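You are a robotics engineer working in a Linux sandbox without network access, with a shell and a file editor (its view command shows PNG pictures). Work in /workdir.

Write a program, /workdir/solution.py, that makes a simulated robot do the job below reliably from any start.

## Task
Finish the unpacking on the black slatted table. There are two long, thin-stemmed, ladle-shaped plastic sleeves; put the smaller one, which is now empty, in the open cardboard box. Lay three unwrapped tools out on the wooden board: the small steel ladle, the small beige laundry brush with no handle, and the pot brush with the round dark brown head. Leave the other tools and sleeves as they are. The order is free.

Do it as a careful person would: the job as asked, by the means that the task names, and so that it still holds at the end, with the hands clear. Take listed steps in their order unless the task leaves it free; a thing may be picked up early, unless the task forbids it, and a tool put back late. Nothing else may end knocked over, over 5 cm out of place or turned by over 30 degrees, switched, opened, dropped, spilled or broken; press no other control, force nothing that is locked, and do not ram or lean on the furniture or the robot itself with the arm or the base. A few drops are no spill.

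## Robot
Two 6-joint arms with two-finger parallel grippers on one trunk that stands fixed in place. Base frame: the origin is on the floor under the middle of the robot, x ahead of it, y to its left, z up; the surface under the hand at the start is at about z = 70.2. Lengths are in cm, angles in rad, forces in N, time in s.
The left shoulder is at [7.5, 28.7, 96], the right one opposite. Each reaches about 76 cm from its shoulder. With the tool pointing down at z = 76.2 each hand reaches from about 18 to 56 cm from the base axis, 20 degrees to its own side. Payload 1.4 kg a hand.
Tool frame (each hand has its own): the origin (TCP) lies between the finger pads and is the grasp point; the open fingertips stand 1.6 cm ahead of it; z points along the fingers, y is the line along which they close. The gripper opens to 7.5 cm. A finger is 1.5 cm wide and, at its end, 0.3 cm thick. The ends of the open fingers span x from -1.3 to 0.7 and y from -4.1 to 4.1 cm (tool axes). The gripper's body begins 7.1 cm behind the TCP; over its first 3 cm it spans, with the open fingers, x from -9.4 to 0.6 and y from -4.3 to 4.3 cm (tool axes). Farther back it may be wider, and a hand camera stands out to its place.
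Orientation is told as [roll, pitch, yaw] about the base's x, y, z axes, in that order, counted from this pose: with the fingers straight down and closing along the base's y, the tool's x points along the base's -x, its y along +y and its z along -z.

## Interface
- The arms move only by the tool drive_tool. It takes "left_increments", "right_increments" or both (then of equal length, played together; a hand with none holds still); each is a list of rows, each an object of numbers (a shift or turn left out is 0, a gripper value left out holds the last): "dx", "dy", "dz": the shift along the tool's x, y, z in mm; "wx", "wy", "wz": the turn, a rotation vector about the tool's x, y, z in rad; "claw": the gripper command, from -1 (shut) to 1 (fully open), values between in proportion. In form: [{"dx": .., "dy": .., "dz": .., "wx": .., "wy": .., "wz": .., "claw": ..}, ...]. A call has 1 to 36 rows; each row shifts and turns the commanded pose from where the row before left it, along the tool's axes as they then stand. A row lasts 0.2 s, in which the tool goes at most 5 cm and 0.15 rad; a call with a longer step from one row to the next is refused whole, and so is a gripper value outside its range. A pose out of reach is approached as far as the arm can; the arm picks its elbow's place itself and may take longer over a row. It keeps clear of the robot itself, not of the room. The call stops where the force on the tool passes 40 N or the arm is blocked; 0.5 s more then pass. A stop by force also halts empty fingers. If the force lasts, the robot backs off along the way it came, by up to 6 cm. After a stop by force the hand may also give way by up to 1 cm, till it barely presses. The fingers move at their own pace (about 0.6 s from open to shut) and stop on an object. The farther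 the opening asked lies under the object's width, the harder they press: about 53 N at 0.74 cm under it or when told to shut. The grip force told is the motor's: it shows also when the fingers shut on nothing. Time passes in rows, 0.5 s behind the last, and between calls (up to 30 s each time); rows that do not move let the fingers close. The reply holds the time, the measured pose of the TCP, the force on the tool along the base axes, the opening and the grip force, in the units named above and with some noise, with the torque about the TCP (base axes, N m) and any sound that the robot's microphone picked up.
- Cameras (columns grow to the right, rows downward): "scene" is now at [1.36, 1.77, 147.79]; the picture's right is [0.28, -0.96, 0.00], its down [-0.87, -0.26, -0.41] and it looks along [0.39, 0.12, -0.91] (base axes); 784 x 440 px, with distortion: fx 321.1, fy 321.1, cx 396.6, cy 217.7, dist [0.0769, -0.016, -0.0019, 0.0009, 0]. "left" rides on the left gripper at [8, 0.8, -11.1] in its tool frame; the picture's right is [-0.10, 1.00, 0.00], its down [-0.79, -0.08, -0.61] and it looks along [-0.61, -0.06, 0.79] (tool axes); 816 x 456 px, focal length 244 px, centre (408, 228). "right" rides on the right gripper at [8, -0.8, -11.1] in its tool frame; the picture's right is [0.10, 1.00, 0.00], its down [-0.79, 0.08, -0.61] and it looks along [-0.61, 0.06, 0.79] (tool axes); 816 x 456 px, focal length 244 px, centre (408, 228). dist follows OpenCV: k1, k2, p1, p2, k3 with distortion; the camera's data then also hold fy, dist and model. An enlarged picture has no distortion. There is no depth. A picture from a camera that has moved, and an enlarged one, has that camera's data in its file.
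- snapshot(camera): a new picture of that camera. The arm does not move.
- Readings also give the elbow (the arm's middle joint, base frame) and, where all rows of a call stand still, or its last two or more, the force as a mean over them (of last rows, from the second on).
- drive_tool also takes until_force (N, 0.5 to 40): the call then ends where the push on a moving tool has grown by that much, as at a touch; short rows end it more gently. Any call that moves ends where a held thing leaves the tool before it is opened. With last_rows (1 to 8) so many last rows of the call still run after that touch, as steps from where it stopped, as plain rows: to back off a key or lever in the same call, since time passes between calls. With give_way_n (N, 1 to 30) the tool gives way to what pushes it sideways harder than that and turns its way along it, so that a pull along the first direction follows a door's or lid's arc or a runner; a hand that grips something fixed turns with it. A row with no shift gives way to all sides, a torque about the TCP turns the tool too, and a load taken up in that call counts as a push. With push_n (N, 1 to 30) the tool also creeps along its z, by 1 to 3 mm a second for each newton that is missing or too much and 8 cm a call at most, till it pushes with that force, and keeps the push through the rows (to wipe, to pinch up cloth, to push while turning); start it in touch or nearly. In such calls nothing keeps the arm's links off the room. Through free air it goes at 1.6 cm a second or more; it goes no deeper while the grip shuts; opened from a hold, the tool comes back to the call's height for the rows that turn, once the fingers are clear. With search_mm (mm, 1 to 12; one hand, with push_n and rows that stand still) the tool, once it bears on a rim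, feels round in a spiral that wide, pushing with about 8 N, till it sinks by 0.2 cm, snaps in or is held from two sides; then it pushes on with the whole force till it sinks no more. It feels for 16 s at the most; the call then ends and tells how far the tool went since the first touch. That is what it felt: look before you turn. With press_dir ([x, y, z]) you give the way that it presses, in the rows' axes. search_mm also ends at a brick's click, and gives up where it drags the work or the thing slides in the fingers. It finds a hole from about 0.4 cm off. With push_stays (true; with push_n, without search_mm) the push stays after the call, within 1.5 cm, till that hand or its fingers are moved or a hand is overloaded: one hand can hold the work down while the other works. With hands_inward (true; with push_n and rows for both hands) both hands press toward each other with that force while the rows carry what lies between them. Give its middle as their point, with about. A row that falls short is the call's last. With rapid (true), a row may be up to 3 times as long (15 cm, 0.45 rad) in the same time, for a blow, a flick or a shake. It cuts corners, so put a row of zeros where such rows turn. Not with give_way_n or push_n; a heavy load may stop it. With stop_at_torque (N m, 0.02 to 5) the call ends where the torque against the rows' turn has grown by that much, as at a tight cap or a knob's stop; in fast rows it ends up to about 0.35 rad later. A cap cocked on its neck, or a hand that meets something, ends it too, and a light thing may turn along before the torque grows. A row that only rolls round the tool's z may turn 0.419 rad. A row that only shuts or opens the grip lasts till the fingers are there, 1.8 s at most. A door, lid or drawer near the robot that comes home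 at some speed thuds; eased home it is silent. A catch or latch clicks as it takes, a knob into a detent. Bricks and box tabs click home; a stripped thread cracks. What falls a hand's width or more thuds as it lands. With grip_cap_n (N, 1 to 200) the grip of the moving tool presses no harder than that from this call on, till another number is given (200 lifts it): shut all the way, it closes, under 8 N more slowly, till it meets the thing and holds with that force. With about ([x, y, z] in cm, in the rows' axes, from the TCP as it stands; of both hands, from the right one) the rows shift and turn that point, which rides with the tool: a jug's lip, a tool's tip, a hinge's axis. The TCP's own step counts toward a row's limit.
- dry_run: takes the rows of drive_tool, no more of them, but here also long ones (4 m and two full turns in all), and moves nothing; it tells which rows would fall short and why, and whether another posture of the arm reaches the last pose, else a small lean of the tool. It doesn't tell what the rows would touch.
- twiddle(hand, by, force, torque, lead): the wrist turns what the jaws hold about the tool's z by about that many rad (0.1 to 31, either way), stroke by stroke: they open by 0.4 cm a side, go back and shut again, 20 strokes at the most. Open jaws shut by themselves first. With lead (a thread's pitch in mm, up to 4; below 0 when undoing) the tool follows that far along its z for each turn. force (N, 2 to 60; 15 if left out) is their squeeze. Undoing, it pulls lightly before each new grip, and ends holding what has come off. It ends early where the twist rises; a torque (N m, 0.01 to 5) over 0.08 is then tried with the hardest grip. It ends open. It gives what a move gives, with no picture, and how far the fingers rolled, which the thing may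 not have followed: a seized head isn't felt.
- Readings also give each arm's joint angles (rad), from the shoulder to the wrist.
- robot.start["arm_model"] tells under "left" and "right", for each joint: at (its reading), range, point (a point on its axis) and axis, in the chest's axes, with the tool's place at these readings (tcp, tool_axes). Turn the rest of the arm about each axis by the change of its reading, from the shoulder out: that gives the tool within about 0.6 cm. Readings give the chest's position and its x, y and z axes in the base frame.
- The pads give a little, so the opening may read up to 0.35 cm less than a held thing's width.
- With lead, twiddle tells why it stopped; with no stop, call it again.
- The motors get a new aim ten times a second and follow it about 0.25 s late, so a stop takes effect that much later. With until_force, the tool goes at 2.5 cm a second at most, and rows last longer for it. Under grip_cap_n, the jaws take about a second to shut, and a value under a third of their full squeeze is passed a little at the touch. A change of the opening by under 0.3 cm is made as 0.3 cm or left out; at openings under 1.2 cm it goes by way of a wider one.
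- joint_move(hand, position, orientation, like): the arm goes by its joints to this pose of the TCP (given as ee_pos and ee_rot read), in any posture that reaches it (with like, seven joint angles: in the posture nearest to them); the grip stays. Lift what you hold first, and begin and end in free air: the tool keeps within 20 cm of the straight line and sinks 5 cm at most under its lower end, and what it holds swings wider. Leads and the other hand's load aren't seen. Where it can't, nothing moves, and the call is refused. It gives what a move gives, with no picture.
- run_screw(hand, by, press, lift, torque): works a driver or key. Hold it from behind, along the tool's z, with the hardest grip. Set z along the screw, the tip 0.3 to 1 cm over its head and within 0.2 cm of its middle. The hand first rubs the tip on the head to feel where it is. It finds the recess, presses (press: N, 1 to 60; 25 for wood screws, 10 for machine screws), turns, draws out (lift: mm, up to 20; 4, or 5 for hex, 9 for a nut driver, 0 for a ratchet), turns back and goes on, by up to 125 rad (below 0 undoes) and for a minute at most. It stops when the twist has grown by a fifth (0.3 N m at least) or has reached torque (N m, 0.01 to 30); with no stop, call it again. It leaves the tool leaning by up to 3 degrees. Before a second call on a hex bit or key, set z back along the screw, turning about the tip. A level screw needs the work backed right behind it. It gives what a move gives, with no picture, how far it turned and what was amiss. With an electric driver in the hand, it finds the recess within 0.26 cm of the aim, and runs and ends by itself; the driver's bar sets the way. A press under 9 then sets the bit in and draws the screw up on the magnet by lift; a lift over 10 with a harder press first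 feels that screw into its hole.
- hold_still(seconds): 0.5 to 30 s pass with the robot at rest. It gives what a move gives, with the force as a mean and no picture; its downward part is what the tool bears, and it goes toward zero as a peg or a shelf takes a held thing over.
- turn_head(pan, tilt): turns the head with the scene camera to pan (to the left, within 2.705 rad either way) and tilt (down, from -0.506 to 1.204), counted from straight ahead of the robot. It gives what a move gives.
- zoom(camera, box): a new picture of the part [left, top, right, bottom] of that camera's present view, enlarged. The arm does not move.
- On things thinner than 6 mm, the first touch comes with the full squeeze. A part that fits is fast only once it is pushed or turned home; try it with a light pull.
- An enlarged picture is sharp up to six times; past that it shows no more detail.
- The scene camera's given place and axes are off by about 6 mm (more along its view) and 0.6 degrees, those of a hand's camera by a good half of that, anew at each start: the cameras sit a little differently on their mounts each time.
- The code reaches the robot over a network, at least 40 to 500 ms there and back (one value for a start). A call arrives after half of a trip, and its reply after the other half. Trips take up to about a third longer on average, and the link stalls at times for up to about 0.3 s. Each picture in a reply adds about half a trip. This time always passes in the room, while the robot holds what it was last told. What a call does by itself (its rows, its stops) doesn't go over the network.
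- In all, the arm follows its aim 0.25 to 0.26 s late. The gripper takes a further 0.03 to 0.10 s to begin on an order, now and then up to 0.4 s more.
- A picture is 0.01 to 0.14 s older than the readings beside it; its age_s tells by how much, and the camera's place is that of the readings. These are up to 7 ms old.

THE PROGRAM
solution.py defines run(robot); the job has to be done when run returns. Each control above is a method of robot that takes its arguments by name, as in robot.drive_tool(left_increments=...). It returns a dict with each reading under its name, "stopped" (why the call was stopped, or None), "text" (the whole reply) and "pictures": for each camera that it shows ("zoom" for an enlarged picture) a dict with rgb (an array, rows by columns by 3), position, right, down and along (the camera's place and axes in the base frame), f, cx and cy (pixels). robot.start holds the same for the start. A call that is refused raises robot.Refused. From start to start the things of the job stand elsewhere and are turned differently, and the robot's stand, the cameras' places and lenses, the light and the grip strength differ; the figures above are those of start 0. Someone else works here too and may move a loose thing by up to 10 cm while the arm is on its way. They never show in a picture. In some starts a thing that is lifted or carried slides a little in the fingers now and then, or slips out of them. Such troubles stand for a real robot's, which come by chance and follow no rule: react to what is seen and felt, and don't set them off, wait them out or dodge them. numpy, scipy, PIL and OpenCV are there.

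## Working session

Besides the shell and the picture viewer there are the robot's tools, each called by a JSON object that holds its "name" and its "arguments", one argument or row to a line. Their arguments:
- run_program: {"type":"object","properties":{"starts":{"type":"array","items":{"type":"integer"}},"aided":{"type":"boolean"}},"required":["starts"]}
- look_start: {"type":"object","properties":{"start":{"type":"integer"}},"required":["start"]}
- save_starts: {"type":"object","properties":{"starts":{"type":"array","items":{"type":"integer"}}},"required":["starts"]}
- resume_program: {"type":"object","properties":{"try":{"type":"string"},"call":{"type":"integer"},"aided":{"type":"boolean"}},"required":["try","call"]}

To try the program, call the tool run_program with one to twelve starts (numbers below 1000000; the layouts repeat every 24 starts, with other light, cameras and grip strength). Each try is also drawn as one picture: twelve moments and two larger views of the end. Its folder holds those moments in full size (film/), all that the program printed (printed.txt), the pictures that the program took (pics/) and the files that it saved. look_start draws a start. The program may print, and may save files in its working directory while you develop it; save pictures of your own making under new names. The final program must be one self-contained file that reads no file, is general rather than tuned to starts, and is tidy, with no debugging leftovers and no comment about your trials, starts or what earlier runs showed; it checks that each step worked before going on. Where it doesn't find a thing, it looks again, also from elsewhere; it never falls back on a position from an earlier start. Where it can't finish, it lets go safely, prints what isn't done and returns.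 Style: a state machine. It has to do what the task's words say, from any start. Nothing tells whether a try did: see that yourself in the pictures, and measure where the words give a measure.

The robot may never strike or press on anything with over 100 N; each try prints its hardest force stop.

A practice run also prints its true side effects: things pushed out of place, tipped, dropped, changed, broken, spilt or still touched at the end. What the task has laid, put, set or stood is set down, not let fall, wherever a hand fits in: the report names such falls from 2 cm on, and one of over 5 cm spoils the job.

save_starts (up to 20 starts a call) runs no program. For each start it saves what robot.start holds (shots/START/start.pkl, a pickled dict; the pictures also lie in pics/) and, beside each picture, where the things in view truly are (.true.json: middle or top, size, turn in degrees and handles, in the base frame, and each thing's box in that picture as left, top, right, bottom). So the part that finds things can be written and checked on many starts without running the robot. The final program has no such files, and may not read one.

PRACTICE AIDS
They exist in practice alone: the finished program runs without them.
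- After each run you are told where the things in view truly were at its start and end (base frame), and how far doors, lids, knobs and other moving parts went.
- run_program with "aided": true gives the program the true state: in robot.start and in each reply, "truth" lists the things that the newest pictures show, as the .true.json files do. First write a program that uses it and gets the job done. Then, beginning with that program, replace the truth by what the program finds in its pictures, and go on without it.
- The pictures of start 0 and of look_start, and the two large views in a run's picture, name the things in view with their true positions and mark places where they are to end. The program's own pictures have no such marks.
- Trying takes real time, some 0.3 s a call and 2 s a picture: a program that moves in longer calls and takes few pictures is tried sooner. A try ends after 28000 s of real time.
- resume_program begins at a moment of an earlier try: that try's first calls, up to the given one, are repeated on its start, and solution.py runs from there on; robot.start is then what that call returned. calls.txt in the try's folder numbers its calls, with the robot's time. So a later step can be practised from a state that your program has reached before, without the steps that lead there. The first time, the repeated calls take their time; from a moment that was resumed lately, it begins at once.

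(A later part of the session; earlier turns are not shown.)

```bash
cd /workdir; cat dev/m5.py
```

```text
# ------------------------------------------------------------------ the state machine

class Job:
    """Each state is a method that does one step, checks it and returns the next state."""

    ORDER = ('laundry brush', 'ladle', 'sleeve', 'pot brush')
    TRIES = 8          # moves begun for any one thing
    TROUBLES = 25      # interruptions in all
    SCOUTS = 4         # searches for any one thing

    def __init__(self, robot):
        self.robot = robot
        self.arms = [Arm(robot, 'left'), Arm(robot, 'right')]
        self.head = Head(robot)
        self.world = World()
        self.tries, self.scouted = Counter(), Counter()
        self.troubles = 0
        self.plan = None
        self.seen = None    # the pose of the thing that is being taken, as the hand sees it
        self.load = None    # while a thing is held: (name, its pose as taken, the hand's frame then)
        self.swing = 0.0    # how far it has swung down in the fingers since
        self.balks = 0      # how often it would not go down where it was brought
        self.middle = None

    def run(self):
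        state = self.begin
        while state:
            try:
                state = state()
            except (Interrupted, self.robot.Refused) as trouble:
                print('Interrupted in %s: %s' % (state.__name__, trouble))
                self.troubles += 1
                if self.troubles > self.TROUBLES + 3:
                    state = self.report
                else:
                    state = self.recover if self.troubles < self.TROUBLES else self.finish

    @property
    def arm(self):
        return self.plan.hold.arm

    def travel(self, arm, frame):
        arm.follow(route(self.world, arm, frame, self.load))

    def park(self, but=None):
        """Swing the arms out of the way and out of the head's sight."""
        for arm in self.arms:
            swing = arm.side * max(1.2, arm.side * self.head.pan + 0.85)
            home = arm.forward(arm.stance(swing))
            if arm is not but and np.linalg.norm(arm.aim[0] - home[0]) > 1:
                self.travel(arm, arm.real(home))
                if arm.adrift:
                    arm.stand(swing)

    # -- getting to know the place

    def begin(self):
        for arm in self.arms:
            if arm.read[0][2] < 96:
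                arm.stand(arm.nearest(arm.read)[0])
        return self.orient

    def orient(self):
        """Turn the head until the board and the box are found, then face the work."""
        poses = self.world.poses
        for pan in (0.0, -0.7, 0.7, -1.4, 1.4):
            self.head.face(pan)
            self.park()
            view = [self.head.corrected(self.head.raw_overview())]
            for name, (distance, reach) in product(('board', 'box'), ((55, 55), (85, 35))):
                if name not in poses:
                    self.world.find(view, name, Pose(*distance * level(pan)[:2], 0), reach)
            if 'board' in poses and 'box' in poses:
                self.head.face(np.arctan2(*(poses['board'].at + poses['box'].at)[1::-1]))
                self.middle = Pose(*52 * level(self.head.pan)[:2], 0)
                return self.calibrate
        return self.finish

    def calibrate(self):
        """Show the board or the box to each hand and both to the head, and bring the views to agree."""
        poses, shots = self.world.poses, []
        for arm in self.arms:
            to_board, to_box = (np.linalg.norm(poses[name].at - arm.shoulder) for name in ('board', 'box'))
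            name = 'board' if to_board < to_box + 12 else 'box'
            pose, size = poses[name], BOARD if name == 'board' else BOX
            offset = (pose.at - arm.shoulder)[:2]
            heading, distance = np.arctan2(*offset[::-1]), np.linalg.norm(offset)
            if distance > 75:
                continue
            depth = abs(level(heading - pose.yaw)[:2]) @ size[:2]
            lean = 0.7 * ramp(distance, 45, 70)
            above = pose.at + (size[2] + 12) * UP - (depth - 7) * level(heading)
            arm.open(5.0)
            self.travel(arm, (above, tool_axes(heading, lean)))
            picture = arm.raw_picture()
            arm.mount = -midway_of_fingers(picture, arm.read, arm.opening)
            shots.append((arm, name, picture, arm.read, refine([picture], name, refine([picture], name, pose)[1])[1]))
            self.park()
        before = dict(poses)
        self.head.raw_overview()
        for name in ('board', 'box'):
            picture = self.head.raw_close_up(poses[name].at + 4 * UP)
            seen = self.world.find([self.head.corrected(p) for p in (self.head.wide, picture)], name)
            if not seen or seen.distance(before[name]) > 2:
                raise Interrupted('the %s has moved' % name)
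            shots.append((self.head, name, picture, None, seen))
        poses.update(calibrate(self.head, self.arms, {name: poses[name] for name in ('board', 'box')}, shots))
        return self.survey

    def survey(self):
        """With the arms out of the way, find everything anew."""
        self.park()
        pictures = self.head.pictures()
        for name in MODELS:
            lenience = 0.05 if self.scouted[name] else 0.0
            if not self.world.find(pictures, name, self.middle, 55, lenience) and name in GRIPS:
                self.world.poses.pop(name, None)
        self.world.map_table(pictures, self.middle)
        return self.choose

    def scout(self):
        """Look for what the head can't see with the hand cameras, from all round."""
        missing = [name for name in self.ORDER if name not in self.world.poses]
        self.scouted.update(missing)
        for arm in sorted(self.arms, key=lambda arm: -arm.side * self.head.pan):
            arm.open(7.5)
            for swing, tucked in product((1.2, 0.4, -0.3, -0.9), (False, True)):
                self.travel(arm, arm.forward(arm.stance(arm.side * swing, tucked)))
                picture, below = arm.picture(), Pose(*arm.frame[0][:2], 0)
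                if [name for name in missing if self.world.find([picture], name, below, 30)]:
                    return self.choose
            self.park()
        return self.survey

    # -- deciding

    def choose(self):
        todo = [name for name in self.ORDER if not self.world.in_place(name)]
        if 'laundry brush' in todo and self.may_try('laundry brush') and self.world.poses['laundry brush'].roll:
            return self.tip_over
        if any(self.adopt_plan(name, daring) for daring in (0.0, 0.3) for name in todo):
            return self.approach
        lost = any(name not in self.world.poses and self.scouted[name] < self.SCOUTS for name in todo)
        return self.scout if lost else self.finish

    def may_try(self, name):
        return name in self.world.poses and self.tries[name] < self.TRIES

    def adopt_plan(self, name, daring=0.0):
        ready = self.may_try(name) and not self.world.poses[name].roll
        plan = ready and Planner(self.world, self.arms, name, daring).plan()
        if plan:
            self.plan = plan
            self.tries[name] += 1
        return plan

    def replan(self):
        """Find a place for what the hand holds: its goal if that can be reached, else bare table."""
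        name, pose, _ = self.load
        self.tries[name] += 1
        if self.tries[name] > self.TRIES + 2:
            return self.finish
        holds = [(1, 0, self.plan.hold)]
        planners = (Planner(self.world, self.arms, name, daring) for daring in (0.0, 0.3))
        plans = (not self.swing and planner.pair_up(pose, holds, planner.targets) or planner.relay(pose, holds)
                 for planner in planners)
        self.plan = next(filter(None, plans), self.plan._replace(target=pose))
        return self.carry

    # -- moving one thing

    def pick_frame(self, height=0.0):
        plan = self.plan
        return moved(hold_frame(plan.name, self.seen, plan.hold, plan.drag), height * UP)

    def put_frame(self, height=0.0):
        _, pose, frame = self.load
        return moved(ride(frame, pose, self.plan.target), height * UP)

    def approach(self):
        self.seen = self.world.poses[self.plan.name]
        self.park(but=self.arm)
        self.arm.open(7.5)
        self.travel(self.arm, self.pick_frame(6.0))
        return self.align

    def look_closely(self):
        """Find the thing in the hand's picture; the brushes are bulky enough to show their height too."""
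        name, picture = self.plan.name, self.arm.picture()
        resting = self.world.poses[name]
        height_is_known = name not in self.world.fallen and (name in self.world.laid or self.plan.hold.lean < 0.3)
        play = 0.04 if name == 'pot brush' and height_is_known else 0.8
        seen = name in GUISES and fit_in_space(picture, name, self.seen, play)
        if not seen:
            seen = resting = self.world.find([picture], name, lenience=0.12)
            if seen and name == 'laundry brush' and not seen.roll:    # too round from here to tell its turn
                seen = seen._replace(yaw=self.seen.yaw)
                seen = fit_in_space(picture, name, seen, play) or seen
            elif seen and name == 'pot brush':
                seen = fit_in_space(picture, name, seen, play)
        if not seen:
            raise Interrupted('the hand does not see the %s' % name)
        self.seen = seen
        self.world.poses[name] = seen._replace(z=resting.z, pitch=resting.pitch)

    def align(self):
        """Come down over the thing in steps, looking at it from the hand each time."""
        name, planned = self.plan.name, self.seen
        camera_height = (self.pick_frame()[1] @ CAMERA)[2]
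        lowest = 3.4 if name in GUISES else max(3.4, 7 - camera_height)
        for step, height in enumerate((6.0, lowest, lowest, lowest)):
            expected = self.seen
            self.arm.settle(self.pick_frame(height), tries=3 if step else 1)
            self.look_closely()
            found = self.world.poses[name]
            if found.roll:
                return self.tip_over
            if found.distance(planned) > 4 or abs(wrap(found.yaw - planned.yaw)) > 0.4 or found.z != planned.z:
                return self.approach if self.adopt_plan(name) else self.survey
            if self.arm.ease(self.pick_frame()) < -0.25 and self.adopt_plan(name):
                return self.approach
            if step and self.seen.distance(expected) < 0.6:
                break
        self.arm.settle(self.pick_frame(3.4))
        return self.drag if self.plan.drag else self.grasp

    def grasp(self):
        name, arm, grip = self.plan.name, self.arm, GRIPS[self.plan.name]
        goal = self.pick_frame()
        arm.open(grip.opening)
        arm.settle(goal, tries=5, within=0.25)
        off = arm.frame[0] - goal[0]
        if off[2] > 1.1:
            raise Interrupted('the fingers did not get down round the %s' % name)
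        if off[2] < -0.5 and self.world.poses[name].pitch:
            raise Interrupted('the fingers went down to what lies under the %s' % name)
        arm.relax()
        if name == 'sleeve':
            self.world.expect_crumpled_sleeve()
            arm.pinch(grip.force)
        else:
            arm.shut(grip.force)
        if not grip.widths[0] < arm.opening < grip.widths[1]:
            raise Interrupted('the fingers closed to %.1f cm on the %s' % (arm.opening, name))
        self.square_up()
        sideways = goal[1][:, 1]
        taken = self.seen._replace(z=self.world.poses[name].z)
        self.load = name, taken, moved(goal, off - (off @ sideways) * sideways)
        arm.top_pace = LADEN_PACE
        return self.carry

    def square_up(self):
        """Note that the closing fingers have turned the thing square to them."""
        hold, gripped = squared(self.plan.hold), [self.plan.hold.place, 0, 0]
        turned = self.seen._replace(yaw=self.seen.yaw + self.plan.hold.heading - hold.heading)
        x, y, _ = turned.at + self.seen.outward(gripped) - turned.outward(gripped)
        self.seen, self.plan = turned._replace(x=x, y=y), self.plan._replace(hold=hold)

    def drag(self):
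        """Press lightly on the brush or hook it, and draw it over the table."""
        (_, name, hold, target, drag), arm = self.plan, self.arm
        start, end = self.pick_frame(), list(drag_frames(name, self.seen, target, hold, drag))[-1]
        arm.open(drag.opening)
        if drag.beyond:
            arm.settle(start, tries=4, within=0.25)
            arm.relax()
        else:
            arm.press_on(start)
        shift = (end[0] - start[0]) * [1, 1, 0]
        arm.nudge(shift * (1 + 1.0 / np.linalg.norm(shift)), start[1] @ turn_between(start[1], end[1]))
        arm.nudge(5 * UP - 0.7 * shift / np.linalg.norm(shift))
        self.world.poses[name] = target
        return self.survey

    def tip_over(self):
        """Push the laundry brush flat where it has landed on its edge."""
        name = 'laundry brush'
        self.tries[name] += 1
        stroke = Planner(self.world, self.arms, name, 0.3).stroke(self.world.poses[name])
        if not stroke:
            return self.choose
        _, arm, start, end = stroke
        self.park(but=arm)
        arm.open(STROKE_OPENING)
        self.travel(arm, moved(start, 3 * UP))
        arm.settle(start)
        arm.nudge(end[0] - start[0])
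        arm.nudge(4 * UP)
        return self.survey

    def holding(self):
        low, high = GRIPS[self.load[0]].widths
        return self.arm.squeeze > 0.5 and 0.7 * low < self.arm.opening < high + 0.5

    def retake(self):
        """Put back what resists being lifted and close the fingers on it anew."""
        self.tries[self.plan.name] += 1
        self.arm.settle(self.pick_frame(), tries=2, within=0.3)
        self.load, self.arm.top_pace = None, FREE_PACE
        return self.grasp

    def carry(self):
        name = self.plan.name
        hover = self.put_frame(18.0 if name == 'pot brush' or self.plan.target.z == BOX_FLOOR else 5.0)
        self.travel(self.arm, hover)
        if not self.holding():
            raise Interrupted('the %s is no longer in the hand' % name)
        if self.swing:
            return self.lay_down
        if name == 'pot brush' and self.has_swung() or self.destination_moved():
            return self.replan
        return self.set_down

    def has_swung(self):
        """Look whether the pot brush hangs head down in the fingers; if so, note how it is held now."""
        (name, pose, taken), now, hold = self.load, self.arm.frame, self.plan.hold
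        picture = reposed(self.arm.picture(), now[0], taken[1] @ now[1].T, taken[0] - now[0])
        self.swing, place = swing_of_pot_brush(picture, pose, hold.place)
        self.load = name, pose, moved(taken, (place - hold.place) * pose.axes[:, 0])
        self.plan = self.plan._replace(hold=hold._replace(place=place))
        return self.swing > 0

    def destination_moved(self):
        """Look whether the board or box under the target is still where it was."""
        if self.plan.target.z not in (BOX_FLOOR, BOARD_TOP):
            return False
        picture = self.head.corrected(self.head.raw_overview())
        self.arm.blot_out(picture)
        return self.world.has_moved([picture], 'box' if self.plan.name == 'sleeve' else 'board')

    def lay_down(self):
        """Stand the hanging brush on its head, then draw the handle back and down till it lies flat."""
        arm, target, (position, axes) = self.arm, self.plan.target, self.put_frame()
        rim, across = target.outward([7.6, 0, 0.9]), level(target.yaw - np.pi / 2)
        righting = np.clip(self.swing - 1.2, 0, 0.6)
        frames = [(rim + turn(share * (righting - self.swing) * across) @ (position - rim) - 0.7 * share * UP,
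                   turn(share * righting * across) @ axes) for share in np.linspace(1, 0, 16)]
        self.travel(arm, moved(frames[0], 3 * UP))
        arm.follow([arm.nearest(arm.reckoned(frame)) for frame in frames], FINE_PACE)
        self.swing = 0.0
        return self.set_down

    def set_down(self):
        name, arm = self.plan.name, self.arm
        if self.plan.target.z == BOX_FLOOR:
            above = arm.frame[0][2] - self.put_frame()[0][2]
            arm.settle(self.put_frame(np.clip(above, 2.0, 15.0)), tries=1, within=0.5)
        arm.settle(self.put_frame(2.0), tries=2, within=0.3)
        arm.settle(self.put_frame(0.6 if name == 'sleeve' else -0.3), tries=4, within=0.3)
        arm.relax()
        if self.destination_moved():
            return self.replan
        if arm.frame[0][2] > self.put_frame()[0][2] + (2.5 if name == 'sleeve' else 1.7):
            self.balks += 1
            self.world.balked.append(self.plan.target)
            raise Interrupted('the %s does not come down to its place' % name)
        self.let_go()
        self.world.poses[name] = self.plan.target
        self.world.laid.add(name)
        self.world.fallen.discard(name)
        return self.look_in_box if self.plan.target.z == BOX_FLOOR else self.survey

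    def look_in_box(self):
        """See from above that the sleeve stayed behind, since the box's wall may hide it from the head."""
        self.arm.follow(self.arm.line(self.arm.aim, 16 * UP))
        self.world.boxed = shows_in_box([self.arm.picture()], self.world.poses['box'])
        return self.survey

    def let_go(self):
        self.load, self.swing, self.balks, self.arm.top_pace = None, 0.0, 0, FREE_PACE
        self.arm.open(max(GRIPS[self.plan.name].release, self.arm.opening))
        self.arm.nudge(4 * UP)

    # -- trouble and the end

    def recover(self):
        if self.middle is None:
            return self.begin
        if self.world.table is None:
            self.park()
            return self.calibrate
        if self.load:
            self.arm.note(self.robot.hold_still(seconds=1.0))
            if self.holding():
                return self.go_on
            self.world.fallen |= {self.plan.name} & set(TOOLS)
        if self.plan:
            self.let_go()
        return self.survey

    def go_on(self):
        """Carry on after a stop with the thing still in the hand; more slowly if it met with force."""
        name, arm = self.plan.name, self.arm
        jammed, arm.jammed = arm.jammed, False
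        if jammed:
            arm.top_pace = max(CREEP_PACE, arm.top_pace / 5)
        barely_lifted = np.linalg.norm(arm.frame[0] - self.load[2][0]) < 6
        if barely_lifted and self.tries[name] < self.TRIES and (jammed or name != 'sleeve'):
            return self.retake
        if self.balks > 1:
            self.put_back()
            return self.survey
        if name == 'sleeve' and not self.balks and np.hypot(*(arm.frame[0] - self.put_frame()[0])[:2]) < 5:
            return self.set_down
        arm.nudge(2 * UP)
        return self.replan

    def put_back(self):
        self.plan = self.plan._replace(target=self.load[1])
        self.travel(self.arm, self.put_frame(0.3))
        self.let_go()

    def finish(self):
        """Put back what is still held and take the hands away."""
        if self.load:
            self.put_back()
        self.park()
        return self.report

    def report(self):
        ready = 'board' in self.world.poses and 'box' in self.world.poses
        left = [name for name in self.ORDER if not (ready and self.world.in_place(name))]
        print('Not done: %s.' % ', '.join(left) if left else 'Done: the sleeve is in the box, the tools on the board.')


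def run(robot):
    Job(robot).run()
```

```bash
cd /workdir; cat dev/tail.py; echo ------; head -c 1500 runs/057_start82/calls.txt; echo; wc runs/057_start82/calls.txt; ls runs/057_start82/pics | head -20; ls runs/057_start82/film
```

```text
# ---- dev logging
import pickle as _pk, time as _tm
_N={'board':'wooden board','box':'dispatch carton','sleeve':'sauce ladle sleeve','ladle':'sauce ladle','laundry brush':'laundry brush','pot brush':'coir pot brush','cup':'paper cup'}
class _Spy:
    def __init__(s,r): s._r=r; s.start=r.start; s.Refused=r.Refused; s.truth={}; s.t=0; s.calls=0; s.t0=_tm.time(); s.see(r.start)
    def see(s,r):
        s.t=r.get('time',s.t)
        for t in r.get('truth') or []:
            if t['name']=='laundry brush' and any(u['name']=='laundry brush sleeve' and np.hypot(*np.subtract(u['centre'],t['centre'])[:2])<2.5 for u in r['truth']): continue
            if t['name'] in('flat brush','shoe brush'): continue
            o=s.truth.get(t['name'])
            if o and 'sleeve' not in t['name'] and t['name'] not in('sauce ladle','laundry brush','coir pot brush') and np.linalg.norm(np.subtract(o['centre'],t['centre']))>.25: _log('SHIFT',t['name'],_f(np.subtract(t['centre'],o['centre'])),r.get('right_ee_pos'),r.get('left_ee_pos'))
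            s.truth[t['name']]=t
        return r
    def __getattr__(s,k):
        def f(**kw):
            if s.t>1100 or _tm.time()-s.t0>3600: raise RuntimeError('watchdog')
            s.calls+=1; r=s.see(getattr(s._r,k)(**kw))
            if 'out of reach' in r.get('text',''): _log('TEXT',[l for l in r['text'].split('\n') if 'out of reach' in l][0][:200])
            return r
        return f
_L=[];_P=[];_S=[None];_pics={}
def _log(*a): _L.append('%3d %5.1f '%(_S[0].calls,_S[0].t)+' '.join(str(x) for x in a))
def _f(v,d=1): return '['+' '.join('%.*f'%(d,x) for x in v)+']'
def _terr(name,pose):
    t=_S[0].truth.get(_N[name])
    if not t or not pose: return ''
    c=np.array(t['centre'][:2]); y=np.radians(t.get('yaw',0))
    if name=='sleeve':
        k=np.array(t['corners']); a=(k[0]+k[1])/2; b=(k[2]+k[3])/2; c=((a+b)/2)[:2]; y=np.arctan2(*(a-b)[1::-1])
    if name=='pot brush' and t['tilt']>10: c=c+.47*level(y)[:2]
    return 'err '+_f([*(pose.at[:2]-c),np.degrees(wrap(pose.yaw-y,MODELS[name].period))])
def _keep(p):
    k=id(p['rgb'])
    if k not in _pics: _pics[k]=(p['rgb'],len(_pics),cv2.imencode('.jpg',p['rgb'],[1,95])[1],cv2.imencode('.png',p['clear'])[1])
    return {**{a:b for a,b in p.items() if a not in('rgb','clear','grain')},'id':_pics[k][1]}
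def _patch():
    f0=World.find; b0=World.best_of; sc=[]
    def best_of(s,*a): r=b0(s,*a); sc.append(round(r[0],2)); return r
    def find(s,pictures,name,*a,**k):
        sc.clear(); last=s.poses.get(name); ps=dict(s.poses); r=f0(s,pictures,name,*a,**k)
        _P.append(dict(pics=[_keep(p) for p in pictures],name=name,last=last and tuple(last),found=r and tuple(r),truth=dict(_S[0].truth),poses={n:tuple(p) for n,p in ps.items()}))
        _log('  find#%d'%(len(_P)-1),'hand' if pictures[0]['position'][2]<135 else 'head',name,sc,r and _f([r.x,r.y,np.degrees(r.yaw),r.z]),_terr(name,r)); return r
    World.find=find; World.best_of=best_of
    s0=Arm.settle
    def settle(s,goal,*a,**k):
        s0(s,goal,*a,**k); p,R=s.frame; _log('    settle',_f(goal[0]),'off tool-xy/z',_f([(p-goal[0])@np.cross(goal[1][:,1],UP),(p-goal[0])@goal[1][:,1],(p-goal[0])[2]],2),'rot',_f(np.degrees(turn_between(goal[1],R))),'lag',_f(s.read[0]-s.aim[0]))
    Arm.settle=settle
    m0=World.has_moved
    def hm(s,pictures,name):
        sc.clear(); last=s.poses[name]; st=map_around(pictures,name,last,4,.15).match(name,last,[last.yaw],.9,blur=1.5)[0][0]; r=m0(s,pictures,name); n=s.poses[name]
        _P.append(dict(pics=[_keep(p) for p in pictures],name=name,last=tuple(last),found=tuple(n),truth=dict(_S[0].truth),poses={}))
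        _log('  moved#%d'%(len(_P)-1),name,'stays %.2f'%st,sc,'MOVED' if r else '',_terr(name,n)); return r
    World.has_moved=hm
    w0=swing_of_pot_brush
    def sw(p,pose,place):
        r=w0(p,pose,place); _P.append(dict(pics=[_keep(p)],name='swing',last=tuple(pose),found=r,place=place,truth=dict(_S[0].truth))); t=_S[0].truth.get(_N['pot brush']) or {}
        _log('  swing#%d'%(len(_P)-1),_f([np.degrees(r[0]),r[1]]),'true tilt',t.get('tilt')); return r
    globals()['swing_of_pot_brush']=sw
    g0=fit_in_space
    def fis(p,n,f,pl): g=g0(p,n,f,pl); _P.append(dict(pics=[_keep(p)],name=n,last=tuple(f),found=g and tuple(g),truth=dict(_S[0].truth),poses={})); _log('  fit#%d'%(len(_P)-1),g and _f([g.x,g.y,np.degrees(g.yaw),g.z,np.degrees(g.pitch)]),_terr(n,g)); return g
    globals()['fit_in_space']=fis
    h0=Arm.shut
    def shut(s,f): h0(s,f); _log('    shut',s.opening)
    Arm.shut=shut
    p0=Arm.pinch
    def pinch(s,f): p0(s,f); _log('    shut pinch',s.opening,s.squeeze)
    Arm.pinch=pinch
    for n in 'begin orient calibrate survey scout choose replan approach align grasp drag tip_over retake carry lay_down set_down look_in_box recover go_on finish'.split():
        def mk(n,g):
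            def st(s):
                t=_tm.process_time(); _log(n.upper()); r=g(s)
                if n in('choose','replan','align') and s.plan and r.__name__ in('approach','carry'):
                    p=s.plan; _log('  plan',p.name,('hook%.1f'%p.drag.beyond if p.drag.beyond else 'drag') if p.drag else '',p.hold.arm.hand,'merit %.2f place %.1f head %.0f lean %.0f'%(p.merit,p.hold.place,np.degrees(p.hold.heading),np.degrees(p.hold.lean)),'->',_f([p.target.x,p.target.y,np.degrees(wrap(p.target.yaw)),p.target.z]),'cpu %.1f'%(_tm.process_time()-t))
                if n=='look_in_box': _log('  boxed',s.world.boxed)
                if n=='calibrate':
                    _log('  head',_f(s.head.offset[:3]),_f(np.degrees(s.head.offset[3:]),2),*[a.hand+_f(a.shift,2)+_f(np.degrees(a.twist))+'%.2f'%a.mount for a in s.arms],*[k+_terr(k,s.world.poses[k]) for k in('board','box')])
                return r
            st.__name__=n; return st
        setattr(Job,n,mk(n,getattr(Job,n)))
    c0=calibrate
    def cal(head,arms,poses,shots):
        _P.append(dict(name='cal',poses={n:tuple(p) for n,p in poses.items()},truth=dict(_S[0].truth),mounts=[a.mount for a in arms],wide=_keep(head.wide),shots=[('head' if o is head else o.hand,n,_keep(p),r,tuple(f)) for o,n,p,r,f in shots]))
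        return c0(head,arms,poses,shots)
    globals()['calibrate']=cal
def run(robot):
    _S[0]=_Spy(robot); _patch(); pr=print
    globals()['print']=lambda *a:(_log('PRINT',*a),pr(*a))
    try: Job(_S[0]).run()
    finally:
        _log('real %.0f s'%(_tm.time()-_S[0].t0)); open('log.txt','w').write('\n'.join(_L)+'\n'); _pk.dump((_P,{v[1]:v[2:] for v in _pics.values()}),open('finds.pkl','wb'))
------
1 0.9 s joint_move
2 2.7 s joint_move
3 4.1 s turn_head
4 7.7 s drive_tool
5 11.6 s drive_tool
6 11.8 s snapshot
7 16.0 s turn_head
8 17.1 s drive_tool
9 20.0 s drive_tool
10 23.7 s drive_tool
11 24.7 s joint_move
12 25.8 s drive_tool
13 30.7 s drive_tool
14 31.0 s snapshot
15 36.6 s drive_tool
16 37.8 s drive_tool
17 42.2 s drive_tool
18 42.5 s snapshot
19 47.6 s drive_tool
20 48.0 s snapshot
21 48.4 s zoom
22 49.0 s zoom
23 50.5 s snapshot
24 50.9 s zoom
25 51.3 s zoom
26 51.7 s zoom
27 52.3 s zoom
28 79.9 s drive_tool
29 86.3 s drive_tool
30 87.5 s drive_tool
31 87.8 s snapshot
32 89.8 s drive_tool
33 91.0 s drive_tool
34 91.9 s drive_tool
35 92.2 s snapshot
36 93.8 s drive_tool
37 94.9 s drive_tool
38 96.0 s drive_tool
39 97.0 s drive_tool
40 99.1 s drive_tool
41 100.7 s drive_tool
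42 102.7 s drive_tool
43 110.8 s drive_tool
44 117.2 s drive_tool
45 117.5 s snapshot
46 120.0 s drive_tool
47 121.6 s drive_tool
48 122.8 s drive_tool
49 124.0 s drive_tool
50 125.0 s drive_tool
51 126.4 s drive_tool
52 126.7 s snapshot
53 129.3 s drive_tool
54 131.5 s drive_tool
55 136.5 s drive_tool
56 136.9 s snapshot
57 137.3 s zoom
58 137.8 s zoom
59 138.2 s zoom
60 138.7 s zoom
61 142.9 s drive_tool
62 149.2 s drive_tool
63 150.3 s drive_tool
64 150.6 s snapshot
65 152.7 s drive_tool
66 153.7 s drive_tool
67 153.9 s snapshot
68 156.6 s drive_tool
69 158.3 s drive_tool
70 160.9 s drive_tool
71 169.1 s drive_tool
72 171.1 s drive_tool
73 171.4 s snapshot
74 174.0 s drive_tool
75 175.6 s dr
 226  904 4890 runs/057_start82/calls.txt
000_left.json
000_left.png
000_right.json
000_right.png
000_scene.json
000_scene.png
007_scene.json
007_scene.png
018_left.json
018_left.png
024_right.json
024_right.png
027_scene.json
027_scene.png
028_zoom.json
028_zoom.png
029_zoom.json
029_zoom.png
030_scene.json
030_scene.png
00_0s.png
01_24s.png
02_50s.png
03_97s.png
04_127s.png
05_158s.png
06_199s.png
07_257s.png
08_379s.png
09_476s.png
10_589s.png
11_627s.png
```

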